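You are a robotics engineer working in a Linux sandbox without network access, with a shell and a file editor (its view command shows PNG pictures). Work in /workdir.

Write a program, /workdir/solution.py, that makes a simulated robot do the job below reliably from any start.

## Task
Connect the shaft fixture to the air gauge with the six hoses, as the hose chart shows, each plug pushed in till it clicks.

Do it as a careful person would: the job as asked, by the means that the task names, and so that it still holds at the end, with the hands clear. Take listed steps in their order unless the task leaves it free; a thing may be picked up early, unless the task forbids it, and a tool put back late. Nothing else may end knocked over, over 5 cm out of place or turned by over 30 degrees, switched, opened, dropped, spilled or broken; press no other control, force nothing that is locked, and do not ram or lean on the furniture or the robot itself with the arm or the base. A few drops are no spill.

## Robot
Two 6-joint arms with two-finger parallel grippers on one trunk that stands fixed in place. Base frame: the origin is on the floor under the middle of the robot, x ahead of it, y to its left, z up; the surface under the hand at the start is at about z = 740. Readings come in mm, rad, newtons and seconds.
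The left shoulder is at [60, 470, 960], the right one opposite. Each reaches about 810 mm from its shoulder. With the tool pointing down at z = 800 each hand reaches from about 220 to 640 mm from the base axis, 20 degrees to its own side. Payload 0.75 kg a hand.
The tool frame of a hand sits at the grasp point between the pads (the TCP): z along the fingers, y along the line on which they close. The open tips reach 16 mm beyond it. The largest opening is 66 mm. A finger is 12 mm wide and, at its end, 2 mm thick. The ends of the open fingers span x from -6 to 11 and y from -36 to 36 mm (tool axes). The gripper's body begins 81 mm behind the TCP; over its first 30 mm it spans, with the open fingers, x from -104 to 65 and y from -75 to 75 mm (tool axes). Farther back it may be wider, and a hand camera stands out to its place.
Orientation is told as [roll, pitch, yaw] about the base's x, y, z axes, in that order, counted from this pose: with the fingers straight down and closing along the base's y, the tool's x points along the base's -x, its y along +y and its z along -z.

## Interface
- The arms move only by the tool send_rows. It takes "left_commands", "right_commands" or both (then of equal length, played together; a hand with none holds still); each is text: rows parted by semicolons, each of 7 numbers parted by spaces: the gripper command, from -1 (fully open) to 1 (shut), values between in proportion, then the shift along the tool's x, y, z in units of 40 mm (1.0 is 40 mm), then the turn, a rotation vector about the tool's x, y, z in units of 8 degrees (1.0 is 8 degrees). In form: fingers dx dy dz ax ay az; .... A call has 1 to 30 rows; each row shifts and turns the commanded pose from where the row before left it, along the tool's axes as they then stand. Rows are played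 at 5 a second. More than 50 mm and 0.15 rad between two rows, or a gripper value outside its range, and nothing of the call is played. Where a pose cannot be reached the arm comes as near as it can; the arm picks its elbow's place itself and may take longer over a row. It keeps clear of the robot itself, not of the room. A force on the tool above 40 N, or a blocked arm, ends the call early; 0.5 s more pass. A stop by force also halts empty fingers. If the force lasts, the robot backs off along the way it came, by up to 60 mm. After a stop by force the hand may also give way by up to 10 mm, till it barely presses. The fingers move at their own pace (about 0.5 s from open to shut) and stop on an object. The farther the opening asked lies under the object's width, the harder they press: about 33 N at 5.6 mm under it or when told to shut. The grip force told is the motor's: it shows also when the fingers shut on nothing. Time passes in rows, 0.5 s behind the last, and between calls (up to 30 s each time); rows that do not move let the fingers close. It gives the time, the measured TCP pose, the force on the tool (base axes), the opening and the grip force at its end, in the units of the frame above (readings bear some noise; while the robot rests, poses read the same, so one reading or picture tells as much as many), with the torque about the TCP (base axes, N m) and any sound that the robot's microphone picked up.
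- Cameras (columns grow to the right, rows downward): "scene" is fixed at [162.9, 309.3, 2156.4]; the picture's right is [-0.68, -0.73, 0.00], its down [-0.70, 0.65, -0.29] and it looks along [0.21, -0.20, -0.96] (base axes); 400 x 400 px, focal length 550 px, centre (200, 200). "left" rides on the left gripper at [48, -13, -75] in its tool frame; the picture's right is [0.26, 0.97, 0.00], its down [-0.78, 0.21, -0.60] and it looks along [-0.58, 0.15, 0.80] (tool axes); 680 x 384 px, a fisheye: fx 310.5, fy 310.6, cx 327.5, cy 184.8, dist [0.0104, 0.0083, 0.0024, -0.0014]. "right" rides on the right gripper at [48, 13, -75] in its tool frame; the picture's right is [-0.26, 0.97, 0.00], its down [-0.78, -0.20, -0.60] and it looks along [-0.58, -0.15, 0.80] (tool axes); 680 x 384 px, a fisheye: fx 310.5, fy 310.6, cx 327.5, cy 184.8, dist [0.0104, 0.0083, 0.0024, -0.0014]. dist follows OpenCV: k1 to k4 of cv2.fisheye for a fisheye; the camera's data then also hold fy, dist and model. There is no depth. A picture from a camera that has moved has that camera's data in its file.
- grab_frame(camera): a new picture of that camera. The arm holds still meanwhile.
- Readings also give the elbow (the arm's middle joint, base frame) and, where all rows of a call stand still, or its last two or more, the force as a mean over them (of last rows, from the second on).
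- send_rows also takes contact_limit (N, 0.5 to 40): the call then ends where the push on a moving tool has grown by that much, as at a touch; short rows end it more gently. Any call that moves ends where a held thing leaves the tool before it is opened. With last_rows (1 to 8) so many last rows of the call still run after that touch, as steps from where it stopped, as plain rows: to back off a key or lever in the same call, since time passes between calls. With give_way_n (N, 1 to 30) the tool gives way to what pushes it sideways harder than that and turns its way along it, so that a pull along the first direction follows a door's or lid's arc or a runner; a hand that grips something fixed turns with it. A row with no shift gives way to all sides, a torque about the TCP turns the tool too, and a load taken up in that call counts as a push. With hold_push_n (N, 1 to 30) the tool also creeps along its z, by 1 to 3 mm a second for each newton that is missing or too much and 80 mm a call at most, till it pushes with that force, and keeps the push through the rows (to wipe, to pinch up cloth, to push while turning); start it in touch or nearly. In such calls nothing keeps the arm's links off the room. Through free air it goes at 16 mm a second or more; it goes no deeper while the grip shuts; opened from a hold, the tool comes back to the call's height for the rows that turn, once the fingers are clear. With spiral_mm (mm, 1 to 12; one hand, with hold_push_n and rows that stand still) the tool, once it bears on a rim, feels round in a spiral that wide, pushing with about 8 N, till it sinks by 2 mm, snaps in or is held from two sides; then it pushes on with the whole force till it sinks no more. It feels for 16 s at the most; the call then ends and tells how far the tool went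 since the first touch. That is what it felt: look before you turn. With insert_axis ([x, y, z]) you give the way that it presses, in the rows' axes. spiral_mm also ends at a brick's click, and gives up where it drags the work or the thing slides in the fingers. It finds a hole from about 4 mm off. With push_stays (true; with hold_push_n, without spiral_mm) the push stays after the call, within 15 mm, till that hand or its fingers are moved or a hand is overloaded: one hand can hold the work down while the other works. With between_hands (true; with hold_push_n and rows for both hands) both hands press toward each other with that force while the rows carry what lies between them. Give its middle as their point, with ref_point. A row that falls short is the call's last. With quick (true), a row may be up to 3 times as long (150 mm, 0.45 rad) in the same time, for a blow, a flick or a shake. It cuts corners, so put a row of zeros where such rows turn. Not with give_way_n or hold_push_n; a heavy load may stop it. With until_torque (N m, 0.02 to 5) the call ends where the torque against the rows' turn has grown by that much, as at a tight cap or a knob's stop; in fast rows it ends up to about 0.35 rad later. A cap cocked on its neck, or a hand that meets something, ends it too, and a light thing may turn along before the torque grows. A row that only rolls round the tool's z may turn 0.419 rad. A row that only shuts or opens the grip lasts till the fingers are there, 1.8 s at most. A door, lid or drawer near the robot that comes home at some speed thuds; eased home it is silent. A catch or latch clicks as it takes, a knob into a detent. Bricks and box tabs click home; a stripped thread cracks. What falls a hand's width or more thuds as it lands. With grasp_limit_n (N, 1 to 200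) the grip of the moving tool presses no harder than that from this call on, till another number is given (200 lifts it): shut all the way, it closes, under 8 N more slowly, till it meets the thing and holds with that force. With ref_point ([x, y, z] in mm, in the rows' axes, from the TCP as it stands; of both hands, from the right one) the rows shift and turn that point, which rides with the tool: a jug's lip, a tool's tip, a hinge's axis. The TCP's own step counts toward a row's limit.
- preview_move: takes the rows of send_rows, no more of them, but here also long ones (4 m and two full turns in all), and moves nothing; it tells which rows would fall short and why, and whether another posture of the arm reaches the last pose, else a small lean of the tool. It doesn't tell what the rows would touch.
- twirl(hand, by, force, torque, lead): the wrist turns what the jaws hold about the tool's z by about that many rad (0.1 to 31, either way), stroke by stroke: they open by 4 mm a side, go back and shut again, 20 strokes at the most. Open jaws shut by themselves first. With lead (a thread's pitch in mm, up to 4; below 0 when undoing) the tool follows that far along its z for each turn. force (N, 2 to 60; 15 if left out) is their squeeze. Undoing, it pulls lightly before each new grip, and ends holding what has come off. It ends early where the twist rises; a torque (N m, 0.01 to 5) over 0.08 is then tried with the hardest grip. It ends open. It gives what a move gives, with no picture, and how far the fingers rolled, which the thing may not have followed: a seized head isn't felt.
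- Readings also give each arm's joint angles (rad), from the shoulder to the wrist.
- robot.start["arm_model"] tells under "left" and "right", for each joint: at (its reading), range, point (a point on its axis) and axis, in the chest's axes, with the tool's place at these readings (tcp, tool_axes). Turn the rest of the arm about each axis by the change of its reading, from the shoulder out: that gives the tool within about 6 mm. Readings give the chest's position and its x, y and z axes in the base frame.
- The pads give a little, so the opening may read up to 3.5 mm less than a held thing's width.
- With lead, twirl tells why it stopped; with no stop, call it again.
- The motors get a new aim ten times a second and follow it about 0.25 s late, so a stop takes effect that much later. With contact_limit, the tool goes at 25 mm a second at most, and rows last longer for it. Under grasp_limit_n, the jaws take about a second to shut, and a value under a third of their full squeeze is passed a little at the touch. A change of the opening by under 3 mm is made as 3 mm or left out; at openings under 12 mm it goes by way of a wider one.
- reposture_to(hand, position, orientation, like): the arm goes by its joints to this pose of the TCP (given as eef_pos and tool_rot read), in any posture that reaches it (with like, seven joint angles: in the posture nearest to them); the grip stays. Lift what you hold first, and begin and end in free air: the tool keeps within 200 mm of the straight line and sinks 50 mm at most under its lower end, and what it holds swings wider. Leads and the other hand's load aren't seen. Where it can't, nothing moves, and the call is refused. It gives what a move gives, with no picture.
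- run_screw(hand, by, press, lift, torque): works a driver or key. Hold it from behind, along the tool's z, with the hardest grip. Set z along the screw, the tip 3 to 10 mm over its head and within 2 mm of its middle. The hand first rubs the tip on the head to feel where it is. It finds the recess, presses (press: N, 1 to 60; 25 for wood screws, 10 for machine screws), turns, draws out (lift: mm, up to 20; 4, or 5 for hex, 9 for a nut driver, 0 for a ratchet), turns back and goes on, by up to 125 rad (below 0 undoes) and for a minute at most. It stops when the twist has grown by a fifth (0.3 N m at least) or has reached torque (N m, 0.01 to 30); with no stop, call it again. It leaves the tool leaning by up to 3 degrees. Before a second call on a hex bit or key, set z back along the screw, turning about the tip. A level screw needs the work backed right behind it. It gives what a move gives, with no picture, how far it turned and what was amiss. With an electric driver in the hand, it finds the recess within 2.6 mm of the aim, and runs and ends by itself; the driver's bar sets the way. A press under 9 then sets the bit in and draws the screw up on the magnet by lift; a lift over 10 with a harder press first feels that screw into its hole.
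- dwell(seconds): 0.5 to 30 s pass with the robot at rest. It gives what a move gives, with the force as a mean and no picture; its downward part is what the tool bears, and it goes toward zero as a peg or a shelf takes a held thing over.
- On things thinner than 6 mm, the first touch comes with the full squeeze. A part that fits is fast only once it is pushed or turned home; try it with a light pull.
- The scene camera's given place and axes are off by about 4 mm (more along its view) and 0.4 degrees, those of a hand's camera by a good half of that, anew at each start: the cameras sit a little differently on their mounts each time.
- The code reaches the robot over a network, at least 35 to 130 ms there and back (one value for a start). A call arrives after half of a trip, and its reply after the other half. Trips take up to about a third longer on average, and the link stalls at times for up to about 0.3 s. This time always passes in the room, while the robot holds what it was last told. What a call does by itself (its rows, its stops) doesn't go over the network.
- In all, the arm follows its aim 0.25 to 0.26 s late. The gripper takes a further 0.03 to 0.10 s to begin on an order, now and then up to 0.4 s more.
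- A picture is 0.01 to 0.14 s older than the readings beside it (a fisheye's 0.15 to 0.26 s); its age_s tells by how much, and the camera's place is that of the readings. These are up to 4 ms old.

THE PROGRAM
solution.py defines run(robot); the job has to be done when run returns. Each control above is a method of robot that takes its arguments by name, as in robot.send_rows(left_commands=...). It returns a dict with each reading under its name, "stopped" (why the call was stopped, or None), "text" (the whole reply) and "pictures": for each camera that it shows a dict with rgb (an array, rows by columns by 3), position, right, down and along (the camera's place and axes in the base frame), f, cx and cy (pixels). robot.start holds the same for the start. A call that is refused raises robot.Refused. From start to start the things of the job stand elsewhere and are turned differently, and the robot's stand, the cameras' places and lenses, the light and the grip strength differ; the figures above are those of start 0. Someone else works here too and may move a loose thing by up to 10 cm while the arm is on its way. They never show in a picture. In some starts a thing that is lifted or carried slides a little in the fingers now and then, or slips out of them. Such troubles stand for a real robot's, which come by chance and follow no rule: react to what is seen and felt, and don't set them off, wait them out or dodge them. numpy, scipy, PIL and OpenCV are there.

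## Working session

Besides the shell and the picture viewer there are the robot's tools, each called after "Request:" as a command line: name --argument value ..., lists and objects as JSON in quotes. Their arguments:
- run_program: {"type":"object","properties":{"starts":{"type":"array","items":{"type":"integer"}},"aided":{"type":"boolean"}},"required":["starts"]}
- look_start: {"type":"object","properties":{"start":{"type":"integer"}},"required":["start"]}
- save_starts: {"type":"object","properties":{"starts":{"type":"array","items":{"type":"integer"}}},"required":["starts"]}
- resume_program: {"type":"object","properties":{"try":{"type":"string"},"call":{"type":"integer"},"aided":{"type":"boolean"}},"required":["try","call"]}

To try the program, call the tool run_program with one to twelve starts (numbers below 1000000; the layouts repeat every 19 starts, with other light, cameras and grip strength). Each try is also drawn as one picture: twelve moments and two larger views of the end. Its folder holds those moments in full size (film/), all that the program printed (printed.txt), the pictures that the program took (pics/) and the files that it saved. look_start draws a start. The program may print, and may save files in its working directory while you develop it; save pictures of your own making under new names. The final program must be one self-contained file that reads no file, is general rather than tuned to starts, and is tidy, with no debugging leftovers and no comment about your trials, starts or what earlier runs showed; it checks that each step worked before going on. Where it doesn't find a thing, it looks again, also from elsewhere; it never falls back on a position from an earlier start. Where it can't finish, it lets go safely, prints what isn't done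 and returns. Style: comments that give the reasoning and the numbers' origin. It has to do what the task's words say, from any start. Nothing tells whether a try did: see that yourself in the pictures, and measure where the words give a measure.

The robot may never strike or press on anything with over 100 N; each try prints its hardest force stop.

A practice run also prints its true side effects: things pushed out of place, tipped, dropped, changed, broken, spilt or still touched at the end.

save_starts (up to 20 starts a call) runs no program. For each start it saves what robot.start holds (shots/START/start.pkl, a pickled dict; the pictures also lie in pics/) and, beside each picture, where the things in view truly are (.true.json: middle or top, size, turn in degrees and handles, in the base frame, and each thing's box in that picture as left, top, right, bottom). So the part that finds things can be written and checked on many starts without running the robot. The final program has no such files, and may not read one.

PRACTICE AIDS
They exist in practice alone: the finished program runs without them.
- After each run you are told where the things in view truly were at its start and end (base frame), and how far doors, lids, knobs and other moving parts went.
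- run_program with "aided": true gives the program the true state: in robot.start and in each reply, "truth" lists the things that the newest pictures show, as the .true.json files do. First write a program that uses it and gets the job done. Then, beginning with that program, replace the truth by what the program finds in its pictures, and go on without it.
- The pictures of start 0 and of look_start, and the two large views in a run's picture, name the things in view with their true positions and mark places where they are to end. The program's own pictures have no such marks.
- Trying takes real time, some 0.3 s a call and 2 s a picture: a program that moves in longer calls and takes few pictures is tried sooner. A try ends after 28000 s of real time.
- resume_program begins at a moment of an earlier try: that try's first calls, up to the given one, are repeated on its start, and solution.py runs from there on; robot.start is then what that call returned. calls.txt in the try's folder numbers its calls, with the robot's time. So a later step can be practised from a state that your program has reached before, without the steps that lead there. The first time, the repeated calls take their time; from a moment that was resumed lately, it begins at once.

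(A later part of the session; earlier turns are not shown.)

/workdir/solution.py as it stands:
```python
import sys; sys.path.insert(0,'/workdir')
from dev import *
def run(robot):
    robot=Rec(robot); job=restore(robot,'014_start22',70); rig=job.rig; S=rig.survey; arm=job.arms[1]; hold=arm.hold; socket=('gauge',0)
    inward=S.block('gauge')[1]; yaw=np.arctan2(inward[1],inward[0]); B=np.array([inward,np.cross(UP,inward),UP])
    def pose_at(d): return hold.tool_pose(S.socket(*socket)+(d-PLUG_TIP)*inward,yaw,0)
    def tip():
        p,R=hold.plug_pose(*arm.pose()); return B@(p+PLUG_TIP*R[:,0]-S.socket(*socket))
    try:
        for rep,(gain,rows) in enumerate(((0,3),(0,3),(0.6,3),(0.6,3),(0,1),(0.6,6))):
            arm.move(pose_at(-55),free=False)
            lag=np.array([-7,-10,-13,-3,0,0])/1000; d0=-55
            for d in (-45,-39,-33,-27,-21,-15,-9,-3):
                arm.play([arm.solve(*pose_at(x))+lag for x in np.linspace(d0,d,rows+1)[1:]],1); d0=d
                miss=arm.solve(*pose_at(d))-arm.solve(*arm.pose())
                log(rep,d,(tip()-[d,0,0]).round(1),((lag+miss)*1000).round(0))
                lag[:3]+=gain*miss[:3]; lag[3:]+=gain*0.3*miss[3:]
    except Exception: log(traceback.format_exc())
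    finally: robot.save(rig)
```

```bash
cd /workdir && cat src/40_grasp.py src/50_job.py dev.py devtools.py runs/014_start22/solution.py
```

```text
CARRY_Z = SOCKET_Z + 25         # a carried plug's height: just over the plugged hoses
PICK_OPENING = 25.0             # leaves 4 mm on each side of the hexagon's corners
GRIP_POINT = -4.5               # on the plug's axis; the fingers end 9 mm before a socket's face


class Hold:
    """How a plug lies in the fingers: its middle and its axes in the tool frame."""

    def __init__(self, p, R):
        self.p, self.R = p, R

    @classmethod
    def between(cls, tool, plug):
        return cls((plug.p - tool[0]) @ tool[1], tool[1].T @ plug.R)

    def plug_pose(self, p, R):
        return p + R @ self.p, R @ self.R

    def tool_pose(self, middle, yaw, roll=0.0):
        """The tool's pose that puts the plug level at this place and heading."""
        axis = self.R[:, 0]
        side = unit(np.cross(axis, [0, 0, 1.0]))
        R = plug_axes(yaw, 0, roll) @ np.array([axis, side, np.cross(axis, side)])
        return middle - R @ self.p, R


def grasp_pose(plug, lean, roll, reverse=False):
    """Fingers round the hexagon, as deep as the bench allows."""
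    R = plug_axes(plug.yaw + np.pi * reverse, np.arcsin(plug.R[2, 0]) * (1 - 2 * reverse)) @ tool_axes(lean, 0, roll)
    p = plug.p + GRIP_POINT * plug.R[:, 0] - R @ [2.6, 0, 6]
    lowest = (p + gripper_points(PICK_OPENING) @ R.T)[:, 2].min()
    return p + R[:, 2] * min(0, lowest - BENCH_Z) / -R[2, 2], R


def backed_off(pose, distance):
    return pose[0] - distance * pose[1][:, 2], pose[1]


def clearance(pose, opening, obstacles, load=()):
    points = pose[0] + np.r_[gripper_points(opening), np.reshape(load, (-1, 3))] @ pose[1].T
    return min(part.distance(points).min() for part in obstacles)


def socket_roll(arm, socket, hold):
    """The least roll toward its own side with which the arm has length to spare for the push."""
    survey = arm.rig.survey
    inward = survey.block(socket[0])[1]
    for roll, slack in ((0, 45), (5, 42), (10, 38), (15, 34), (20, 22)):
        roll = -arm.side * np.radians(roll)
        poses = [hold.tool_pose(survey.socket(*socket) - gap * inward, np.arctan2(inward[1], inward[0]), roll)
                 for gap in (PLUG_SHOULDER, 70)]
        if all(arm.reaches(*pose, slack) for pose in poses):
            return roll
    return None


def grasps(arm, plug, leans, reverse=False, slack=10):
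    """The grasps that the arm reaches without touching anything, the plainest first."""
    obstacles = arm.rig.survey.obstacles()
    options = [(lean, roll) for lean in leans for roll in (0, -5, 5, -10, 10)]
    for lean, roll in sorted(options, key=lambda o: abs(o[0] - leans[0]) + 1.5 * abs(o[1])):
        pose = grasp_pose(plug, np.radians(lean), np.radians(roll), reverse)
        way = [backed_off(pose, distance) for distance in (0, 35, 70)]
        if all(arm.reaches(*p, slack) for p in way) and min(clearance(p, PICK_OPENING, obstacles) for p in way) > 3:
            yield pose


def grasp_for_socket(arm, plug, socket, slack=10):
    """A lean of 15 degrees or more keeps the flaring fingers off the socket's face."""
    if socket_roll(arm, socket, Hold.between(grasp_pose(plug, np.radians(32), 0), plug)) is None:
        return None
    for pose in grasps(arm, plug, (25, 28, 22, 32, 19, 16), slack=slack):
        if socket_roll(arm, socket, Hold.between(pose, plug)) is not None:
            return pose
    return None
def label(socket):
    return "ABCDEF"[socket[1]] if socket[0] == "fixture" else str(socket[1] + 1)


def is_near(a, b, mm, degrees):
    return np.linalg.norm(a[0] - b[0]) < mm and np.linalg.norm(rotvec(a[1].T @ b[1])) < np.radians(degrees)


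class Job:
    def __init__(self, robot):
        self.rig = Rig(robot)
        self.survey, self.arms = self.rig.survey, list(self.rig.arms.values())
        self.loose = []         # the plugs on the bench, as last seen, the newest first
        self.active = None

    # ---- getting about

    def use(self, arm):
        """One arm works at a time; the other waits at its own side."""
        if self.active not in (None, arm):
            self.active.opening = 66.0
            self.travel(self.active, parked(self.active))
        self.active = arm

    def travel(self, arm, goal, hold=None, rest=1):
        """Up, across and down; where a block or a plug is in the way, back from it first."""
        here, obstacles = arm.pose(), self.survey.obstacles()
        height = CARRY_Z + 12
        plug = () if hold is None else hold.p + np.concatenate([part.corners for part in PLUG]) @ hold.R.T

        def room(pose):
            return clearance(pose, 66.0 if arm.opening > PICK_OPENING else PICK_OPENING, obstacles, plug)

        def via(pose, x, z):
            return np.array([min(pose[0][0], x), pose[0][1], max(pose[0][2], z)]), pose[1]

        best, enough = None, min(8, room(here) - 1, room(goal) - 1)
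        for low in (height, here[0][2] + 8):
            for x in (np.inf, 480, 450, 420):
                way = [via(here, np.inf, min(low, height)), via(here, x, min(low, height)), via(here, x, height),
                       via(goal, x, height), via(goal, np.inf, height), goal]
                way = [b for a, b in zip([here] + way, way) if b is goal or not is_near(a, b, 2, 1)]
                steps = [pose for a, b in zip([here] + way, way) for pose in poses_between(a, b, 15)]
                if min(arm.chain.stretch(*pose) for pose in steps) > 2 and min(map(room, steps)) >= enough:
                    return arm.move(*way, step=35 if hold is None else 25, rest=rest, free=hold is None)
        raise Setback("no clear way")

    # ---- finding plugs

    def scan(self, arm):
        """Look, and bring the list of loose plugs up to date."""
        bench = BenchMap(arm.look(), self.survey)
        bench.found = found = bench.plugs()

        def outdated(old):
            gaps = [(np.linalg.norm(new.p - old.p), new.colour == old.colour) for new in found]
            plain = bench.valid[bench.cells(old.p + lattice((-35, 0, 25), (-9, 9)) @ old.R.T)].all()
            return plain and unit(bench.view.p - old.p)[2] > 0.75 or any(gap < 10 + 15 * same for gap, same in gaps)

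        self.loose = found + [old for old in self.loose if not outdated(old)]
        return bench

    def look_down(self, arm, x, y, z):
        self.use(arm)
        arm.opening = 66.0
        self.travel(arm, (np.array([x, y, z], float), tool_axes(0.0)), rest=2)
        return self.scan(arm)

    def overview(self, arm):
        for x, y in ((400, 330), (430, 200), (380, 40)):
            self.look_down(arm, x, arm.side * y, 980)

    # ---- picking and putting down

    def pick(self, arm, plug, plan):
        """Take a plug off the bench; plan(plug) gives the grasp for the plug as it now lies."""
        self.use(arm)
        arm.opening = PICK_OPENING
        pose = plan(plug)
        for _ in range(4):
            self.travel(arm, backed_off(pose, 70), rest=3)
            bench = self.scan(arm)
            same = [new for new in bench.found if new.colour == plug.colour and np.linalg.norm(new.p - plug.p) < 45]
            if not same:
                self.loose = [old for old in self.loose if old is not plug]
                raise Setback(f"the {plug.colour} plug is not where it was")
            plug = min(same, key=lambda new: np.linalg.norm(new.p - plug.p))
            pose = plan(plug)
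            if pose is None:
                raise Setback(f"the {plug.colour} plug has moved out of reach")
            if is_near(arm.pose(), backed_off(pose, 70), 15, 12):
                break
        arm.settle(*backed_off(pose, 22), within=1.3)
        trace("above", arm, err=arm.pose()[0] - backed_off(pose, 22)[0], plug=plug.p, yaw=np.degrees(plug.yaw), q=plug.quality)
        arm.move(backed_off(pose, -1.5), step=8, rest=1, free=False)
        trace("down", arm, err=arm.pose()[0] - pose[0])
        arm.grip(0.0, rest=4)
        trace("shut", arm, err=arm.pose()[0] - pose[0])
        self.loose = [old for old in self.loose if old is not plug]
        hold = Hold.between(arm.pose(), plug)
        axis = unit(hold.R[:, 0] * [1, 0, 1])
        hold = Hold(hold.p * [1, 0, 1], np.c_[axis, [0, 1, 0], np.cross(axis, [0, 1, 0])])
        if not 11.5 < arm.reading("width") < 16:
            arm.grip(PICK_OPENING)
            arm.move(backed_off(arm.pose(), 70))
            raise Setback(f"the fingers did not close on the {plug.colour} plug")
        return hold

    def measure_hold(self, arm, hold, view):
        """The plug lies flat between the pads; it may have slid, tipped and rolled onto its flats."""
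        def pose_of(x):
            R = hold.R @ plug_axes(x[3], x[4], x[5])
            return view.tool_p + view.tool_R @ (hold.p + hold.R @ x[:3]), view.tool_R @ R
        spin = np.radians(30) if arm.reading("width") < 13.4 else 0.0
        x, strength = fit_edges(view, lambda p, R: plug_edges(view, p, R), pose_of,
                                [0, 0, 0, 0, 0, spin], [2.0, 0.4, 1.2, 0.006, 0.025, 0.12])
        trace("hold", arm, x=x[:3], angles=np.degrees(x[3:]), strength=strength)
        view.hold = pose_of(x)
        return Hold(hold.p + hold.R @ x[:3], hold.R @ plug_axes(x[3], x[4]))

    def relay_spot(self, giver, hold, taker, socket, bench, colour):
        """The barest place in reach of both arms."""
        spots = []
        for yaw in np.radians([0, 15, -15, 30, -30]):
            for p in lattice(range(330, 470, 15), range(-90, 100, 15), BENCH_Z + PLUG_RADIUS):
                cells = bench.cells(p + lattice(range(-40, 40, 4), range(-24, 25, 4)) @ plug_axes(yaw).T)
                clutter = np.maximum(bench.thing[cells], 0.3 * ~bench.valid[cells]).mean()
                spots.append((100 * clutter + abs(yaw) + np.linalg.norm(p[:2] - [390, -20 * giver.side]) / 60, p, yaw))
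        for _, p, yaw in sorted(spots, key=lambda spot: spot[0]):
            pose = hold.tool_pose(p, yaw)
            if giver.reaches(*pose) and giver.reaches(pose[0] + 70 * UP, pose[1]) \
                    and grasp_for_socket(taker, Plug(p, plug_axes(yaw), colour, 1), socket, slack=35):
                return p, yaw
        raise Setback("no place to hand over")

    def put_down(self, arm, hold, p, yaw, colour):
        pose = hold.tool_pose(p, yaw)
        self.travel(arm, (pose[0] + 15 * UP, pose[1]), hold)
        arm.move((pose[0] - 1.0 * UP, pose[1]), step=8, rest=1, free=False)
        trace("put", arm, err=arm.pose()[0] - pose[0])
        arm.grip(PICK_OPENING)
        arm.move(backed_off(pose, 70), step=25, rest=3)
        self.loose.insert(0, Plug(p, plug_axes(yaw), colour, 1))
        self.scan(arm)

    # ---- plugging in

    def insert(self, arm, hold, socket, colour):
        survey = self.survey
        roll = socket_roll(arm, socket, hold) or 0.0

        def pose_at(depth):
            inward = survey.block(socket[0])[1]
            return hold.tool_pose(survey.socket(*socket) + (depth - PLUG_TIP) * inward,
                                  np.arctan2(inward[1], inward[0]), roll)

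        def tip():
            p, R = hold.plug_pose(*arm.pose())
            inward = survey.block(socket[0])[1]
            return np.array([inward, np.cross(UP, inward), UP]) @ (p + PLUG_TIP * R[:, 0] - survey.socket(*socket))

        self.travel(arm, pose_at(-16), hold, rest=3)
        trace("standoff", arm, tip=tip())
        view = arm.look()
        seen = survey.observe(view, [socket[0]], 3)
        hold = self.measure_hold(arm, hold, view)
        arm.settle(*pose_at(-4), within=0.7, step=6)
        trace("aligned", arm, tip=tip(), seen=seen)
        arm.move(pose_at(3), step=2, rest=1, free=False)
        trace("entered", arm, tip=tip())
        inward = survey.block(socket[0])[1]
        side, beat = np.cross(UP, inward), np.arange(1, 13)[:, None] * np.pi / 6
        wiggle = 2 * np.sin(beat) * side + 3 * np.sin(3 * beat) * UP
        clicks = self.rig.clicks
        for force in (5, 9, 14, 18, 22, 26, 30, 34):
            at = survey.socket(*socket)
            lever = at - arm.chain.shoulder
            excess = max(0, abs(np.cross(lever, inward)[2]) * force - 7700)
            push = force * inward + side * excess / np.cross(lever, side)[2] * -np.sign(np.cross(lever, inward)[2])
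            arm.press(*pose_at(tip()[0] + 0.5), at, push + wiggle, rest=1)
            trace("push", arm, F=force, tip=tip())
            if self.rig.clicks > clicks or (force >= 9 and tip()[0] < 4):
                break
        arm.move(pose_at(tip()[0]), rest=2, free=False)
        trace("eased", arm, tip=tip())
        arm.look()
        if tip()[0] < 4:
            arm.move(pose_at(-16), free=False)
            raise Setback("missed the hole")
        survey.filled[socket] = colour
        arm.grip(PICK_OPENING)
        arm.move(backed_off(arm.pose(), 70), step=20, rest=3)
        arm.look()
        trace("done" if self.rig.clicks > clicks else "NOCLICK", arm, socket=label(socket))

    def connect(self, colour, socket):
        """Bring one loose plug of this colour into this socket."""
        plugs = [plug for plug in self.loose if plug.colour == colour]
        if not plugs:
            for arm in self.arms:
                self.overview(arm)
            raise Setback(f"no {colour} plug in sight")
        plugs.sort(key=lambda plug: np.linalg.norm(plug.p - self.survey.socket(*socket)))
        sample = Plug(np.array([400, 0, BENCH_Z + PLUG_RADIUS]), np.eye(3), colour, 1)
        usual = Hold.between(grasp_pose(sample, np.radians(25), 0), sample)
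        rolls = {arm: socket_roll(arm, socket, usual) for arm in self.arms}
        taker = min((arm for arm in rolls if rolls[arm] is not None), key=lambda arm: (abs(rolls[arm]), arm.side))
        for plug in plugs:
            if grasp_for_socket(taker, plug, socket):
                hold = self.pick(taker, plug, lambda plug: grasp_for_socket(taker, plug, socket))
                return self.insert(taker, hold, socket, colour)
        for plug in plugs:
            for giver in sorted(self.arms, key=lambda arm: -arm.side * plug.p[1]):
                def plan(plug):
                    return next(grasps(giver, plug, (20, 25, 15, 10, 5, 0)), None)
                if plan(plug):
                    bench = self.look_down(giver, 370, giver.side * 20, 930)
                    hold = self.pick(giver, plug, plan)
                    return self.put_down(giver, hold, *self.relay_spot(giver, hold, taker, socket, bench, colour), colour)
        raise Setback(f"no {colour} plug in reach")
import glob, pickle, json, sys, time, os
for _f in sorted(glob.glob('/workdir/src/*.py')): exec(compile(open(_f).read(),_f,'exec'))
exec(open('/workdir/devtools.py').read())
import glob, pickle, json, sys, time, os, traceback
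np.set_printoptions(precision=2,suppress=True,linewidth=200)
REC=None
def log(*a):
    if REC: REC.log(*a)
    else: print(*a)
def _strip(r):
    r=dict(r)
    if r.get('pictures'): r['pictures']={c:{k:v for k,v in d.items() if k!='rgb'} for c,d in r['pictures'].items()}
    return r
def _png(rgb): return cv2.imencode('.png',np.asarray(rgb)[...,:3],[cv2.IMWRITE_PNG_COMPRESSION,1])[1]
def rundir(run): return glob.glob(f'/workdir/runs/{run}*')[0]
class Rec:
    """Wraps the robot, records every call; can first replay an earlier try's replies."""
    def __init__(s,robot,replay=None,upto=10**9,out='out.txt'):
        global REC; REC=s
        s.r=robot; s.calls=[]; s.f=open(out,'w',buffering=1); s.views=[]; s.old=[]; s.files={}
        s.Refused=robot.Refused if robot else RuntimeError
        if replay:
            D=record(replay); s.old=D['calls'][:upto]; s.start=D['start']; s.files=D['files']
        else: s.start=robot.start
    def __getattr__(s,n):
        def f(**k):
            i=len(s.calls)
            if i<len(s.old):
                n0,k0,r=s.old[i]
                if n0!=n: raise SystemExit(f'replay differs at {i+1}: {n0} {n}')
                if k0!=k and not getattr(s,'warned',0) is True: s.warned=True; s.log('REPLAY ARGS DIFFER')
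                s.calls.append((n0,k0,r)); r=_strip(r)
                if n=='grab_frame': r['pictures'][k['camera']]['rgb']=cv2.imread(s.files[i])[...,::-1].copy()
                return r
            if s.r is None: raise SystemExit('end of replay')
            r=getattr(s.r,n)(**k); s.calls.append((n,k,_strip(r))); return r
        return f
    def log(s,*a): print(f'[{len(s.calls)}]',*a,file=s.f)
    def save(s,rig=None):
        pickle.dump({'start':s.start,'calls':s.calls,'files':{i:f for i,f in s.files.items() if i<len(s.old)},'views':[(i,{k:x for k,x in v.__dict__.items() if k not in('rgb','log_rgb')}) for i,v in s.views],'x':rig and rig.survey.x},open('rec.pkl','wb'))
def record(run):
    d=rundir(run); D=pickle.load(open(d+'/rec.pkl','rb'))
    new=[i for i,c in enumerate(D['calls']) if c[0]=='grab_frame' and i not in D['files']]
    F=sorted(glob.glob(d+'/pics/*.png'),key=lambda f:int(os.path.basename(f).split('_')[0])); F=F[len(F)-len(new):]
    D['files'].update(zip(new,F)); return D
_look=Arm.look
def look(arm,*a):
    v=_look(arm,*a)
    if REC: REC.views.append((len(REC.calls)-1,v))
    return v
Arm.look=look
def load(run):
    D=record(run); V={}
    S=Survey({h:Chain(D['start']['arm_model'][h],np.round(D['start']['chest position'])) for h in HANDS}); S.x=D['x']; S.known={'fixture','gauge'}
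    for i,d in D['views']:
        v=HandView.__new__(HandView); v.__dict__=dict(d); v.rgb=cv2.imread(D['files'][i])[...,::-1].copy(); v.call=i+1; V[i+1]=v
    return S,V,D
def status(arm):
    p,R=arm.pose(); r=arm.rig.readings
    return f"{arm.hand[0]} t={r['clock']} p={p.round(1)} rpy={np.degrees(Rotation.from_matrix(R@TOOL_DOWN).as_euler('xyz')).round(1)} F={arm.reading('force')} w={arm.reading('width')} {r['stopped'] or ''} {r.get('heard') or ''}"
def draw(view,sets,box=None,s=4,gamma=0.7):
    """sets: list of (pieces in world, colour)."""
    a=(255*(view.rgb/255.)**gamma).astype(np.uint8)[...,::-1]
    if box is None:
        c=view.project(sets[0][0].reshape(-1,3)); c=(c.max(0)+c.min(0))/2; box=(int(c[0]-55),int(c[1]-70),110,140)
    M=np.array([[s,0,-box[0]*s],[0,s,-box[1]*s]],float); a=cv2.warpAffine(a,M,(int(box[2]*s),int(box[3]*s)),flags=cv2.INTER_CUBIC)
    for P,col in sets:
        if col is None: continue
        for u in (view.project(P)-box[:2])*s: cv2.line(a,tuple((u[0]*16).astype(int).tolist()),tuple((u[1]*16).astype(int).tolist()),col,1,cv2.LINE_AA,4)
    return np.ascontiguousarray(a[::-1,::-1])
def trace(tag,arm,**k):
    r=arm.rig.readings; p,R=arm.pose()
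    log(tag,arm.hand[0],f"t={r['clock']:.0f}",' '.join(f'{a}={np.round(b,2 if a in("q","strength") else 1) if not isinstance(b,str) else b}' for a,b in k.items()),f"F={arm.reading('force')} w={arm.reading('width')}",r.get('heard') or '')
def checkpoint(job,name=None):
    if REC is None or REC.r is None and name is None: return
    robot=job.rig.robot; job.rig.robot=None; rd=job.rig.readings; job.rig.readings=_strip(rd)
    try: pickle.dump(job,open(name or f'ck{len(REC.calls)}.pkl','wb'))
    finally: job.rig.robot=robot; job.rig.readings=rd
def restore(robot,run,call):
    job=pickle.load(open(f'{rundir(run)}/ck{call}.pkl','rb')); job.rig.robot=robot; return job
HandView.__getstate__=lambda v:{k:x for k,x in v.__dict__.items() if k not in('rgb','log_rgb')}
import sys; sys.path.insert(0,'/workdir')
from dev import *
PLAN=[('blue',('gauge',0)),('blue',('fixture',1)),('black',('fixture',4)),('white',('gauge',4)),('white',('fixture',5)),('black',('gauge',5)),('red',('fixture',0)),('red',('gauge',1)),('green',('gauge',2)),('green',('fixture',3)),('yellow',('fixture',2)),('yellow',('gauge',3))]
def run(robot):
    robot=Rec(robot); job=Job(robot); rig=job.rig; S=rig.survey
    try:
        for arm in job.arms: arm.unwind(*parked(arm))
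        for arm in job.arms:
            job.use(arm); anchor_camera(arm)
            survey_blocks(arm,((330,200,860),(330,40,860)))
            job.overview(arm)
        log([(P.colour,P.p.round().tolist()) for P in job.loose])
        for colour,socket in PLAN[:int(os.environ.get('N',3))]:
            for _ in range(4):
                log('=====',colour,label(socket))
                try: job.connect(colour,socket)
                except Setback as e:
                    log('SETBACK',e)
                    if job.active.opening==0: raise
                if socket in S.filled: break
    except Exception: log(traceback.format_exc())
    finally: robot.save(rig)
```

```bash
cd /workdir && cat src/20_survey.py src/25_plugs.py; cat solution.py; cat show.py aims.py mont.py
```

```text
def socket_pattern(step):
    """A socket's yellowness: a hexagon 19 mm across the flats round a 9 mm hole."""
    fine = step / 4
    n = (2 * round(13 / step) + 1) * 4
    u, v = np.meshgrid(*[(np.arange(n) - (n - 1) / 2) * fine] * 2)
    ring = (np.maximum(np.abs(u), np.abs(u) / 2 + np.abs(v) * 0.866) < 9.5) & (np.hypot(u, v) > 4.6)
    small = cv2.resize(ring.astype(np.float32), (n // 4, n // 4), interpolation=cv2.INTER_AREA)
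    return cv2.GaussianBlur(small, (0, 0), 0.6 / step)


def yellowness(rgb):
    rgb = rgb.astype(np.float32)
    return rgb[..., 0] - rgb[..., 2]


def peak(score):
    """Column and row of a map's maximum, to a fraction of a cell; None on the map's rim."""
    row, col = np.unravel_index(np.argmax(score), score.shape)
    if not (0 < row < score.shape[0] - 1 and 0 < col < score.shape[1] - 1):
        return None

    def vertex(a, b, c):
        return 0.5 * (a - c) / (a - 2 * b + c - 1e-9)
    return np.array([col + vertex(*score[row, col - 1:col + 2]), row + vertex(*score[row - 1:row + 2, col])])


def is_brass_ring(view, centre, across):
    """Tells a socket from a label with a round letter: brass has hardly any blue in it."""
    angles = np.arange(12)[None, :, None] * np.pi / 6
    ring = view.sample(centre + 7.2 * (np.cos(angles) * across + np.sin(angles) * UP))[0]
    red, _, blue = np.median(ring, axis=0)
    return blue < 0.5 * red


def socket_candidates(view):
    """Pixels that look like a socket, with the distance that their size suggests."""
    pattern, image, found = socket_pattern(1.5), yellowness(view.rgb), []
    ahead = unit(view.R[:, 2] * [1, 1, 0])
    for distance in 110 * 1.17 ** np.arange(9):
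        centre = view.p + ahead * distance
        centre[2] = SOCKET_Z
        grid = plane_grid(centre, np.cross(ahead, UP), -UP, 1.3 * distance, 110, 1.5)
        flat = view.sample(grid, image)
        score = cv2.matchTemplate(flat, pattern, cv2.TM_CCOEFF_NORMED)
        depth = cv2.matchTemplate(flat, pattern - pattern.mean(), cv2.TM_CCORR) / (pattern.var() * pattern.size)
        best = (score == cv2.dilate(score, np.ones((9, 9)))) & (score > 0.62) & (depth > 14)
        for row, col in zip(*np.nonzero(best)):
            point = grid[row + len(pattern) // 2, col + len(pattern) // 2]
            if is_brass_ring(view, point, np.cross(ahead, UP)):
                found.append((score[row, col], point))
    kept = []
    for _, point in sorted(found, key=lambda f: -f[0]):
        reach = np.linalg.norm(point - view.p)
        if all(np.linalg.norm(unit(point - view.p) - unit(k - view.p)) > 8 / reach for k in kept):
            kept.append(point)
    return np.array(kept).reshape(-1, 3)


def socket_rows(view):
    """Runs of three or more evenly spaced sockets, each as points from left to right."""
    spots = socket_candidates(view)
    rays, reach = unit(spots - view.p), np.linalg.norm(spots - view.p, axis=1)
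    rows = []
    for mid in range(len(spots)):
        near = [i for i in range(len(spots)) if i != mid and np.linalg.norm(rays[i] - rays[mid]) < 50 / reach[mid]]
        for a in near:
            for b in near:
                if rays[a, 1] <= rays[b, 1]:
                    continue
                # The middle one is the mean of its neighbours, and these are two pitches apart.
                (s, t), *_ = np.linalg.lstsq(np.c_[rays[a], rays[b]], 2 * rays[mid], rcond=None)
                if min(s, t) <= 0:
                    continue
                scale = 2 * PITCH / np.linalg.norm(s * rays[a] - t * rays[b])
                line = np.r_[scale * rays[mid], unit(t * rays[b] - s * rays[a])]
                if abs(np.log(scale / reach[mid])) < 0.3 and line[4] < -0.7:
                    rows.append(grow_row(line, rays))
    kept = []
    for members, points in sorted(rows, key=lambda r: -len(r[0])):
        if len(members) >= 3 and not any(set(members) & set(m) for m, _ in kept):
            kept.append((members, points))
    return [view.p + points for _, points in kept]


def block_name(view, row):
    """The fixture's face is dark blue; the gauge's is about as light as its labels."""
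    between = (row[1:] + row[:-1])[None] / 2
    face = np.median(view.sample(between + 12 * UP)[0], axis=0)
    across = unit(row[-1] - row[0])
    label = np.median(view.sample(row[None] + 24 * UP + 8 * across)[0], axis=0)
    return "fixture" if face[0] < 0.62 * label[0] else "gauge"


def grow_row(line, rays):
    """Extend a line (point, direction) pitch by pitch over the rays that lie on it."""
    steps, members = [], []
    for step in (0, 1, -1, 2, -2, 3, -3, 4, -4):
        point = line[:3] + step * PITCH * line[3:]
        miss = np.linalg.norm(np.cross(rays, point), axis=1)
        if miss.min() > 3.0 or (step and step - np.sign(step) not in steps):
            continue
        steps.append(step)
        members.append(int(miss.argmin()))
        if len(steps) >= 3:
            def misses(x):
                points = x[:3] + np.outer(steps, unit(x[3:])) * PITCH
                return np.r_[(unit(points) - rays[members]).ravel() * 300, np.linalg.norm(x[3:]) - 1]
            line = least_squares(misses, line).x
            line[3:] = unit(line[3:])
    return members, line[:3] + np.outer(sorted(steps), line[3:]) * PITCH


class Survey:
    """Where the sockets are, and how the arms' readings differ from the truth.

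    The readings' error behaves like a constant offset of each joint plus an offset of the
    camera on its mount. Both are fitted, with the places of the two blocks, to all sockets
    seen so far. The layout of x: per arm 6 joint offsets, 3 mount shifts and 3 mount turns;
    per block x, y of its middle and its yaw; then the height of the sockets.
    """
    ARM = {"left": 0, "right": 12}
    BLOCK = {"fixture": 24, "gauge": 27}
    HEIGHT = 30

    def __init__(self, chains):
        self.chains = chains
        arm = np.r_[np.radians([1.5, 0.5, 0.4, 2.5, 2.5, 2.5]), [3.0] * 3, np.radians([0.3] * 3)]
        self.spread = np.r_[arm, arm, [1e3, 1e3, 1.0] * 2, 0.3]
        self.x = np.zeros(len(self.spread))
        self.x[self.HEIGHT] = SOCKET_Z
        self.prior = self.x.copy()
        self.known = set()
        self.filled = {}        # (block, index) -> colour of the plug in that socket
        self.sightings = []
        self.anchors = {}

    def offsets(self, hand):
        return self.x[self.ARM[hand]:][:6]

    def block(self, name):
        """Middle of a block's row of sockets, and the direction in which plugs go in."""
        x, y, yaw = self.x[self.BLOCK[name]:][:3]
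        return np.array([x, y, self.x[self.HEIGHT]]), heading(yaw)

    def socket(self, name, index):
        middle, inward = self.block(name)
        return middle + np.cross(inward, UP) * PITCH * (index - 2.5)

    def body(self, name):
        """A block with its base plate, measured in the pictures; x runs inward from the face."""
        middle, inward = self.block(name)
        sizes = [((0, 130), 107, (-45, 38)), ((-4, 140), 119, (-45, -39))]
        if name == "gauge":
            sizes.append(((92, 170), 110, (-45, 300)))
        return [box(middle, inward, *size) for size in sizes]

    def obstacles(self):
        """The blocks and the plugs in them."""
        plugs = [box(self.socket(*socket), self.block(socket[0])[1], (-38, 0), 8, (-8, 8)) for socket in self.filled]
        return plugs + [part for name in sorted(self.known) for part in self.body(name)]

    def place(self, view):
        """Give a hand's view its true place, and the true tool pose at that moment."""
        x = self.x[self.ARM[view.hand]:][:12]
        chain = self.chains[view.hand]
        read_p, read_R, _, _ = chain.forward(view.q)
        p, R, view.joint_points, view.joint_axes = chain.forward(view.q + x[:6])
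        change = R @ read_R.T
        view.p = p + change @ (view.told_p - read_p) + R @ x[6:9]
        view.R = turn(R @ x[9:12]) @ change @ view.told_R
        view.tool_R = change @ view.told_R @ view.mount_R.T
        view.tool_p = view.p - view.tool_R @ (view.mount_p + x[6:9])
        return view

    def anchor(self, view):
        """Tie the camera's mount to the fingertips that it sees; tells whether they were clear."""
        shift, strength = fit_edges(view, lambda p, R: finger_edges(view, p, R),
                                    lambda x: (view.tool_p + view.tool_R @ x, view.tool_R), np.zeros(3), [3.5] * 3)
        if strength < 0.65:
            return False
        jac = np.zeros((3, len(self.x)))
        arm = self.ARM[view.hand]
        jac[:, arm + 6:arm + 12] = np.c_[np.eye(3), np.cross(np.eye(3), FINGERTIP - view.mount_p).T]
        self.anchors[view.hand] = jac, jac @ self.x - shift
        self.fit()
        return True

    def adopt(self, name, points, view):
        """Take in a view of a block's whole row, which leaves no doubt which socket is which;
        tells whether a closer measurement bore it out."""
        if name not in self.known:
            across = points[-1] - points[0]
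            start = self.BLOCK[name]
            self.x[start:start + 3] = self.prior[start:start + 3] = \
                *points.mean(0)[:2], np.arctan2(across[0], -across[1])
        self.add(view, [(name, i, pixel) for i, pixel in enumerate(view.project(points))])
        self.sightings.pop()
        if self.observe(view, [name], 4, least=4):
            self.known.add(name)
            return True
        self.fit()
        return False

    def measure(self, view, name, index, reach):
        """Pixel of a socket, sought within `reach` mm of where it should be; None if hidden."""
        inward, step = self.block(name)[1], 0.5
        centre = self.socket(name, index)
        if unit(centre - view.p) @ inward < 0.55:
            return None
        pattern = socket_pattern(step)
        across = np.cross(inward, UP)
        flat = view.sample(plane_grid(centre, across, -UP, 13 + reach, 13 + reach, step), yellowness(view.rgb))
        score = cv2.matchTemplate(flat, pattern, cv2.TM_CCOEFF_NORMED)
        spot = peak(score)
        if spot is None or score.max() < 0.8:
            return None
        u, v = (spot - (len(score) - 1) / 2) * step
        return view.project(centre + u * across - v * UP)

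    def observe(self, view, names, reach, least=1):
        """Add the empty sockets of these blocks that a view shows; tells how many there were."""
        seen = [(name, i, self.measure(view, name, i, reach))
                for name in names for i in range(6) if (name, i) not in self.filled]
        seen = [s for s in seen if s[2] is not None]
        if len(seen) < least:
            return 0
        self.add(view, seen)
        return len(seen)

    def add(self, view, seen):
        self.sightings.append((view, seen))
        self.fit()
        self.place(view)

    def fit(self):
        """Gauss-Newton with priors. A view's errors are partly shared by its points: the
        model of the arm is good to about 0.35 mm and 0.07 degrees, a point to 0.3 pixels."""
        wobble = np.r_[[0.35] * 3, np.radians([0.07] * 3)]
        for _ in range(4):
            normal = np.diag(self.spread ** -2.0)
            pull = (self.prior - self.x) / self.spread ** 2
            for jac, value in self.anchors.values():
                normal += jac.T @ jac / 0.4 ** 2
                pull += jac.T @ (value - jac @ self.x) / 0.4 ** 2
            for view, seen in self.sightings:
                self.place(view)
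                jac, shared, miss = self._linearise(view, seen)
                noise = shared * wobble ** 2 @ shared.T
                weight = np.linalg.inv(noise + 0.3 ** 2 * np.eye(len(miss)))
                if self.sightings[-1][0] is not view:
                    weight /= max(1.0, miss @ weight @ miss / (4 * len(miss)))
                normal += jac.T @ weight @ jac
                pull += jac.T @ weight @ miss
            self.x += np.linalg.solve(normal, pull)

    def _linearise(self, view, seen):
        points = np.array([self.socket(name, i) for name, i, _ in seen])
        pixels = view.project(points)
        by_point = np.stack([(view.project(points + 0.01 * e) - pixels) / 0.01 for e in np.eye(3)], -1)
        by_turn = np.cross(by_point, (points - view.p)[:, None])
        jac = np.zeros((len(seen), 2, len(self.x)))
        arm = self.ARM[view.hand]
        jac[..., arm:arm + 6] = by_turn @ view.joint_axes.T \
            - by_point @ np.cross(view.joint_axes, view.p - view.joint_points).T
        jac[..., arm + 6:arm + 9] = -by_point @ view.tool_R
        jac[..., arm + 9:arm + 12] = by_turn @ view.tool_R
        jac[..., self.HEIGHT] = by_point[..., 2]
        for k, (name, i, _) in enumerate(seen):
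            start = self.BLOCK[name]
            jac[k, :, start:start + 2] = by_point[k, :, :2]
            jac[k, :, start + 2] = by_point[k] @ self.block(name)[1] * PITCH * (i - 2.5)
        miss = np.array([pixel for _, _, pixel in seen]) - pixels
        return jac.reshape(-1, len(self.x)), np.concatenate([by_point, by_turn], -1).reshape(-1, 6), miss.ravel()


class HandView(Camera):
    """A hand camera's picture with the arm's readings; Survey.place gives it its true place."""

    def __init__(self, data, hand, q, width, mount):
        super().__init__(data)
        self.hand, self.q, self.width = hand, q, width
        self.told_p, self.told_R = self.p, self.R
        self.mount_p, self.mount_R = mount

    def behind_fingers(self, points, margin):
        eye, points = (self.p - self.tool_p) @ self.tool_R, (points - self.tool_p) @ self.tool_R
        return np.any([part.hides(eye, points, margin) for part in fingers(round(self.width))], axis=0)
COLOURS = ("red", "blue", "yellow", "green", "black", "white")


def ramp(value, low, high):
    return np.clip((value - low) / (high - low), 0, 1)


def colour_shares(tint):
    """How much (0 to 1) a tint looks like each of COLOURS. The ramps lie in the gaps between
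    the clusters that these colours form against the wooden bench."""
    r, g, b = np.moveaxis(tint, -1, 0)
    light, cool = (r + g + b) / 3, b - (r + g) / 2
    red = ramp(r - g + 0.4 * np.minimum(b - g, 0), 0.15, 0.35)
    blue = ramp(b - g, 0.33, 0.5)
    green = ramp(g - r - np.maximum(b - g, 0), 0.2, 0.4)
    plain = 1 - np.maximum(np.maximum(red, blue), green)
    return np.stack([red, blue, plain * ramp(g - b, 0.12, 0.35), green,
                     plain * ramp(cool - 0.15 * light, 0.05, 0.17) * ramp(-light, 0.1, 0.35),
                     plain * ramp(cool, 0.06, 0.18) * ramp(light, -0.15, 0.1)], -1)


class Plug:
    """A plug: its middle, its axes (x toward the tip) and its hose's colour."""

    def __init__(self, p, R, colour, strength):
        self.p, self.R, self.colour, self.strength = p, R, colour, strength

    @property
    def yaw(self):
        return np.arctan2(self.R[1, 0], self.R[0, 0])

    def overlaps(self, other):
        mine, its = (plug.p + np.outer(np.arange(-18, 19, 6), plug.R[:, 0]) for plug in (self, other))
        return np.linalg.norm(mine[:, None] - its, axis=-1).min() < 8


def plug_axes(yaw, rise=0.0, spin=0.0):
    return turn([0, 0, yaw]) @ turn([0, -rise, 0]) @ turn([spin, 0, 0])


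def lattice(xs, ys, z=0.0):
    return np.array([(x, y, z) for x in xs for y in ys], float)


def masked_median(image, valid, size):
    """Median filter that leaves out the pixels that aren't valid: these are set to black and
    white in turn, like a chess board, and so cancel."""
    board = (np.indices(valid.shape).sum(0) % 2 * 255).astype(np.uint8)
    return cv2.medianBlur(np.where(valid[..., None], image, board[..., None]), size)


class BenchMap:
    """A view laid flat at the height of a lying plug's axis; rows run along x, columns along y.

    Each pixel's tint is its colour over that of the bare bench round it, as a logarithm: this
    takes out the light's strength and the camera's colour cast.
    """
    # Where to look on a plug and round it, in its own frame.
    HEXAGON = lattice((-10, -4, 2, 8), (-5.5, -3, 0, 3, 5.5))
    NIPPLE = lattice((14, 18, 22), (-1.5, 1.5))
    BOOT = np.r_[lattice((-15.5, -18), (-3.5, 0, 3.5)), lattice((-21, -24), (-1.5, 1.5))]
    HOSE = lattice((-30, -35, -40), (-4, -2, 0, 2, 4))
    BEYOND = lattice((32,), (-9, -6, -3, 0, 3, 6, 9))
    BESIDE = np.r_[lattice((-10, 0, 8), (-13, 13)), lattice((18, 24, -30, -36), (-8, 8))]

    def __init__(self, view, survey):
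        self.view = view
        height = view.p[2] - BENCH_Z
        self.step = step = np.clip(height / 220, 0.8, 1.5)
        middle = view.p + unit(view.R[:, 2] * [1, 1, 0]) * 0.5 * height
        middle[2] = BENCH_Z + PLUG_RADIUS
        self.grid = plane_grid(middle, np.array([0, 1.0, 0]), np.array([1.0, 0, 0]), 1.5 * height, 1.3 * height, step)
        coarse = self.grid[1::3, 1::3]
        valid = view.shows(coarse) & ~view.behind_fingers(coarse, 1.0) & (unit(view.p - coarse)[..., 2] > 0.5)
        for part in survey.obstacles():
            valid[valid] = ~part.hides(view.p, coarse[valid], 1.0)
        self.valid = cv2.resize(valid.astype(np.uint8), self.grid.shape[1::-1], interpolation=cv2.INTER_NEAREST) > 0
        bench = masked_median(view.sample(self.grid), self.valid, 2 * round(30 / step) + 1)
        tint = (view.sample(self.grid, view.log_rgb) - np.log(bench.astype(np.float32) + 15)) * self.valid[..., None]
        self.shares = colour_shares(tint)
        self.yellow = self.shares[..., COLOURS.index("yellow")].copy()
        self.thing = self.shares.max(-1)
        # A face that mirrors the lamp is as good as white.
        glare = ramp(tint.mean(-1), 0.15, 0.3) * (1 - self.shares[..., [0, 1, 3]].max(-1))
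        self.brass = np.maximum(np.maximum(self.yellow, glare), self.shares[..., COLOURS.index("white")])
        self.shares[~self.valid] = 0.5

    def cells(self, points):
        """Row and column at which these points show."""
        eye = self.view.p
        flat = eye + (points - eye) * (self.grid[0, 0, 2] - eye[2]) / (points[..., 2:] - eye[2])
        cells = np.rint((flat - self.grid[0, 0])[..., :2] / self.step).astype(int)
        return cells[..., 0].clip(0, self.grid.shape[0] - 1), cells[..., 1].clip(0, self.grid.shape[1] - 1)

    def likeness(self, p, axis):
        """How well plugs at the places p (n, 3) with this axis match, and their colours."""
        side = unit(np.cross(p - self.view.p, axis))[:, None]
        hexagon, nipple, boot, hose, beyond, around = (
            self.cells(p[:, None] + part[:, :1] * axis + part[:, 1:2] * side)
            for part in (self.HEXAGON, self.NIPPLE, self.BOOT, self.HOSE, self.BEYOND, self.BESIDE))
        # The hose's colour has to go on behind the boot and must not go on beyond the tip.
        by_hose = self.shares[hose].reshape(len(p), 3, 5, -1).max(2).mean(1)
        by_colour = self.shares[boot].mean(1) * (0.1 + 0.9 * by_hose)
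        by_colour *= 1 - 0.8 * self.shares[beyond].max(1)
        across = self.brass[hexagon].reshape(len(p), -1, 5).mean(1)
        body = (across.mean(1) + np.minimum(across[:, 0], across[:, -1])) / 2
        body *= (0.7 + 0.3 * self.brass[nipple].mean(1))
        body *= ramp(self.yellow[hexagon].mean(1) + self.yellow[nipple].mean(1), -0.2, 0.2)
        score = np.sqrt(body * by_colour.max(1)) - 0.3 * self.thing[around].mean(1)
        return score * self.valid[hexagon].mean(1) * self.valid[boot].mean(1) * ramp(self.valid[nipple].mean(1), -1, 1), by_colour.argmax(1)

    def plugs(self):
        """The plugs that lie on the bench in this view."""
        size = (2 * round(5 / self.step) + 1,) * 2
        spots = self.grid[(cv2.blur(self.brass, size) > 0.55) & (np.indices(self.valid.shape) % 2 == 0).all(0)]
        if not len(spots):
            return []
        yaws = np.radians(np.arange(0, 360, 10))
        scores = np.array([self.likeness(spots, heading(yaw))[0] for yaw in yaws])
        tried = []
        while scores.max() > 0.38:
            way, spot = np.unravel_index(scores.argmax(), scores.shape)
            tried.append(self.refine(spots[spot], yaws[way]))
            tried[-1].rough = scores.max()
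            scores[np.ix_(np.cos(yaws - yaws[way]) > 0.5, np.linalg.norm(spots - spots[spot], axis=1) < 11)] = 0
            scores[:, np.linalg.norm(spots - spots[spot], axis=1) < 11] *= 0.8
        found = []
        for plug in sorted(tried, key=lambda plug: -plug.quality):
            if plug.quality > 0.7 and plug.score > 0.3 and not any(plug.overlaps(other) for other in found):
                found.append(plug)
        return found

    def refine(self, p, yaw):
        def pose_of(x):
            return x[:3], plug_axes(*x[3:])
        x, strength = fit_edges(self.view, lambda p, R: plug_edges(self.view, p, R), pose_of,
                                [*p, yaw, 0, 0], [2.0, 2.0, 0.3, 0.08, 0.02, 0.05])
        p, R = pose_of(x)
        score, colour = self.likeness(p[None], R[:, 0])
        plug = Plug(p, R, COLOURS[colour[0]], strength)
        plug.score = score[0]
        plug.quality = strength + 0.25 * score[0]
        return plug
import sys; sys.path.insert(0,'/workdir')
from dev import *
def run(robot):
    robot=Rec(robot); job=restore(robot,'014_start22',70); rig=job.rig; S=rig.survey; arm=job.arms[1]; hold=arm.hold; socket=('gauge',0)
    inward=S.block('gauge')[1]; yaw=np.arctan2(inward[1],inward[0]); B=np.array([inward,np.cross(UP,inward),UP])
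    def pose_at(d): return hold.tool_pose(S.socket(*socket)+(d-PLUG_TIP)*inward,yaw,0)
    def tip():
        p,R=hold.plug_pose(*arm.pose()); return B@(p+PLUG_TIP*R[:,0]-S.socket(*socket))
    try:
        for rep,(gain,rows) in enumerate(((0,3),(0,3),(0.6,3),(0.6,3),(0,1),(0.6,6))):
            arm.move(pose_at(-55),free=False)
            lag=np.array([-7,-10,-13,-3,0,0])/1000; d0=-55
            for d in (-45,-39,-33,-27,-21,-15,-9,-3):
                arm.play([arm.solve(*pose_at(x))+lag for x in np.linspace(d0,d,rows+1)[1:]],1); d0=d
                miss=arm.solve(*pose_at(d))-arm.solve(*arm.pose())
                log(rep,d,(tip()-[d,0,0]).round(1),((lag+miss)*1000).round(0))
                lag[:3]+=gain*miss[:3]; lag[3:]+=gain*0.3*miss[3:]
    except Exception: log(traceback.format_exc())
    finally: robot.save(rig)
from dev import *
from mont import mont
def show(run,calls=None,last=6,cols=3,s=0.93,crop=None):
    S,V,D=load(run); ims=[]
    for c in calls or sorted(V)[-last:]:
        c=min(V,key=lambda k:abs(k-c)); v=V[c]; sets=[]
        if hasattr(v,'hold'): p,R=v.hold; sets.append((p+plug_edges(v,p,R)@R.T,(255,0,255)))
        a=draw(v,sets or [(None,None)],crop or (0,0,680,384),s,0.8); cv2.putText(a,str(c),(3,16),0,.6,(0,255,0),2); ims.append(a)
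    mont(ims,'v/a.png',cols,1,flip=False)
if __name__=='__main__':
    show(sys.argv[1],[int(a) for a in sys.argv[2:]] or None)
from dev import *
def aims(run):
    """yields (call, hand, q_aim_end, q_read, nrows, reply, aim path)"""
    D=record(run); C={h:Chain(D['start']['arm_model'][h],np.round(D['start']['chest position'])) for h in HANDS}; A={}
    for i,(n,k,r) in enumerate(D['calls']):
        if n=='reposture_to': h=k['hand']; A[h]=(np.array(k['position']),axes_of(k['orientation'])); path=[C[h].inverse(*A[h])]
        elif n=='send_rows':
            h='left' if 'left_commands' in k else 'right'; path=[]
            for row in k[h+'_commands'].split(';'):
                x=np.array(row.split(),float); p,R=A[h]; A[h]=(p+R@x[1:4]*40,R@turn(np.radians(8*x[4:]))); path.append(C[h].inverse(*A[h]))
        else: continue
        q=np.array(r[h+'_joint angles'])[JOINTS]; pose=(np.array(r[h+'_eef_pos']),axes_of(r[h+'_tool_rot']))
        yield i+1,h,path,q,r,C[h].inverse(*pose)
        if r['stopped']: A[h]=pose
if __name__=='__main__':
    last={}
    for c,h,path,q,r,q2 in aims(sys.argv[1]):
        if c>=int(sys.argv[2]) and h in last: print(c,h[0],len(path),'dq',((q-last[h])*1000).round().astype(int),'aim-q',((path[-1]-q)*1000).round(1),'ik-q',((q2-q)*1000).round(1),r[h+'_force'])
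        last[h]=q
import sys, cv2, numpy as np
def mont(files,out,cols=2,s=1.4,flip=True,crop=None):
    ims=[]
    for f in files:
        a=cv2.imread(f) if isinstance(f,str) else f
        if flip and a.shape[1]==680: a=a[::-1,::-1]
        if crop: a=a[crop[1]:crop[3],crop[0]:crop[2]]
        a=cv2.resize(a,None,fx=s,fy=s,interpolation=cv2.INTER_CUBIC)
        if isinstance(f,str): cv2.putText(a,f.split('/')[-1][:-4],(3,14),0,0.5,(0,255,0),1)
        ims.append(a)
    H=max(a.shape[0] for a in ims); W=max(a.shape[1] for a in ims)
    ims=[cv2.copyMakeBorder(a,0,H-a.shape[0],0,W-a.shape[1],0) for a in ims]
    while len(ims)%cols: ims.append(np.zeros_like(ims[0]))
    cv2.imwrite(out,np.vstack([np.hstack(ims[i:i+cols]) for i in range(0,len(ims),cols)]))
if __name__=='__main__':
    mont(sys.argv[4:],sys.argv[1],int(sys.argv[2]),float(sys.argv[3]))
```

```bash
cd /workdir && cat runs/014_start22/out.txt | cut -c1-220; cat runs/014_start20/out.txt | cut -c1-220; ls runs; cat runs/014_start22/calls.txt | tail -40 | cut -c1-200
```

```text
[59] [('blue', [411.0, -197.0, 747.0]), ('yellow', [416.0, 213.0, 747.0]), ('red', [441.0, 27.0, 747.0]), ('black', [455.0, -11.0, 747.0]), ('red', [439.0, 82.0, 747.0]), ('yellow', [447.0, 260.0, 747.0]), ('white', [405
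[59] ===== blue 1
[66] above r t=86 err=[-0.5  0.5 -0.8] plug=[ 435.3 -149.7  746.8] yaw=-34.1 q=0.95 F=[3.2, 5.4, -2.3] w=25.0 
[67] down r t=87 err=[0.  1.2 0.3] F=[-7.2, -4.5, 7.7] w=25.6 
[68] shut r t=89 err=[1.2 1.7 0.5] F=[-4.4, -4.4, 5.9] w=14.6 
[69] standoff r t=92 tip=[-16.   -0.8  -1.2] F=[0.3, 1.0, 2.3] w=14.6 
[70] hold r t=92 x=[ 0.5 -0.   0.1] angles=[0.  0.6 1. ] strength=0.65 F=[0.3, 1.0, 2.3] w=14.6 
[75] aligned r t=98 tip=[-4.  -1.7 -1.7] seen=0 F=[6.9, 6.5, -3.9] w=14.6 
[76] entered r t=99 tip=[0.5 1.5 2.1] F=[-9.1, -5.8, 2.2] w=14.6 
[77] push r t=102 F=5 tip=[0.7 1.4 2.1] F=[-10.8, -0.7, -3.4] w=14.6 
[78] push r t=105 F=9 tip=[0.8 1.4 1.9] F=[-9.1, 1.9, -2.5] w=14.6 
[79] eased r t=107 tip=[ 0.7 -1.3 -1.1] F=[1.7, 3.5, 1.0] w=14.6 
[81] SETBACK missed the hole
[81] Traceback (most recent call last):
  File "solution.py", line 16, in run
    try: job.connect(colour,socket)
         ~~~~~~~~~~~^^^^^^^^^^^^^^^
  File "/workdir/src/50_job.py", line 211, in connect
    return self.insert(taker, hold, socket, colour)
           ~~~~~~~~~~~^^^^^^^^^^^^^^^^^^^^^^^^^^^^^
  File "/workdir/src/50_job.py", line 189, in insert
    raise Setback("missed the hole")
dev.Setback: missed the hole

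[59] [('blue', [479.0, -160.0, 747.0]), ('black', [434.0, -117.0, 747.0]), ('red', [437.0, 25.0, 747.0]), ('white', [417.0, -289.0, 747.0]), ('black', [440.0, -61.0, 747.0]), ('yellow', [477.0, 267.0, 747.0]), ('red', [4
[59] ===== blue 1
[65] above r t=86 err=[0.4 0.7 0.8] plug=[ 477.1 -160.   746.9] yaw=12.6 q=0.94 F=[4.1, 3.6, -3.8] w=24.7 
[66] down r t=87 err=[-1.5  0.7  0.8] F=[-10.0, -6.3, 8.5] w=24.7 
[67] shut r t=89 err=[ 1.7 -1.   1.1] F=[-6.1, -4.2, 6.4] w=14.6 
[68] standoff r t=91 tip=[-18.7  -4.6  -4.2] F=[-1.0, -2.3, 2.3] w=14.6 
[69] hold r t=91 x=[ 2.8 -0.2  0.4] angles=[0.  0.1 0. ] strength=0.68 F=[-1.0, -2.3, 2.3] w=14.6 
[72] aligned r t=95 tip=[-4.2  0.4  0.1] seen=0 F=[1.8, 1.2, -4.2] w=14.6 
[73] entered r t=96 tip=[ 1.3 -1.7 -0.9] F=[-6.3, -5.4, 1.5] w=14.6 
[74] push r t=99 F=5 tip=[ 3.  -1.4  0.6] F=[-0.9, 4.5, -4.8] w=14.6 
[75] push r t=103 F=9 tip=[ 5.8 -1.2  2.5] F=[-5.3, 4.3, -4.6] w=14.6 
[76] push r t=106 F=14 tip=[ 7.5 -1.4  4.2] F=[-12.8, 1.8, -4.3] w=14.6 
[77] push r t=109 F=18 tip=[ 7.7 -1.4  4.3] F=[-17.7, 1.6, -5.1] w=14.6 
[78] push r t=112 F=22 tip=[ 7.8 -1.4  4.4] F=[-23.5, 0.9, -7.4] w=14.6 
[79] push r t=115 F=26 tip=[ 8.6 -1.5  4.6] F=[-24.7, 0.9, -4.4] w=14.6 
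[80] SETBACK stopped in row 12 (right hand): the held thing left the tool; the commanded pose is now the measured one
[80] Traceback (most recent call last):
  File "solution.py", line 16, in run
    try: job.connect(colour,socket)
         ~~~~~~~~~~~^^^^^^^^^^^^^^^
  File "/workdir/src/50_job.py", line 211, in connect
    return self.insert(taker, hold, socket, colour)
           ~~~~~~~~~~~^^^^^^^^^^^^^^^^^^^^^^^^^^^^^
  File "/workdir/src/50_job.py", line 180, in insert
    arm.press(*pose_at(tip()[0] + 0.5), at, push + wiggle, rest=1)
    ~~~~~~~~~^^^^^^^^^^^^^^^^^^^^^^^^^^^^^^^^^^^^^^^^^^^^^^^^^^^^^
  File "/workdir/src/30_arm.py", line 149, in press
    self.play(q + self.sag + torques / self.STIFFNESS + self.band * np.tanh(torques / 0.3), rest)
    ~~~~~~~~~^^^^^^^^^^^^^^^^^^^^^^^^^^^^^^^^^^^^^^^^^^^^^^^^^^^^^^^^^^^^^^^^^^^^^^^^^^^^^^^^^^^^
  File "/workdir/src/30_arm.py", line 100, in play
    raise Setback(reply["stopped"])
dev.Setback: stopped in row 12 (right hand): the held thing left the tool; the commanded pose is now the measured one

002_start0
003_start0
003_start11
004_start0
005_start0
006_start0
007_start0
008_start0
009_start0
010_start3
011_start19
011_start20
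012_start20
012_start21
012_start22
012_start23
013_start24
013_start25
013_start26
013_start27
013_start28
013_start29
013_start30
013_start31
014_start20
014_start22
015_start22
42 55.1 s send_rows
43 55.2 s grab_frame
44 57.4 s send_rows
45 57.5 s grab_frame
46 60.5 s send_rows
47 60.5 s grab_frame
48 62.6 s send_rows
49 62.6 s grab_frame
50 65.0 s send_rows
51 65.0 s grab_frame
52 67.2 s send_rows
53 67.3 s grab_frame
54 70.9 s send_rows
55 71.0 s grab_frame
56 73.5 s send_rows
57 73.6 s grab_frame
58 76.3 s send_rows
59 76.4 s grab_frame
60 80.0 s send_rows
61 80.1 s grab_frame
62 82.1 s send_rows
63 83.1 s send_rows
64 84.1 s send_rows
65 85.0 s send_rows
66 86.0 s send_rows
67 87.4 s send_rows
68 88.9 s send_rows
69 92.3 s send_rows
70 92.4 s grab_frame
71 93.6 s send_rows
72 94.6 s send_rows
73 95.5 s send_rows
74 96.5 s send_rows
75 97.5 s send_rows
76 99.0 s send_rows
77 102.2 s send_rows
78 105.4 s send_rows
79 106.6 s send_rows
80 106.7 s grab_frame
81 107.6 s send_rows
```

```bash
cd /workdir && python show.py 014_start20 65 69 && ls start0/pics runs/014_start20
```

```text
runs/014_start20:
calls.txt
ck69.pkl
film
film.png
out.txt
pics
printed.txt
rec.pkl
solution.py

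start0/pics:
000_left.json
000_left.png
000_right.json
000_right.png
000_scene.json
000_scene.png
```

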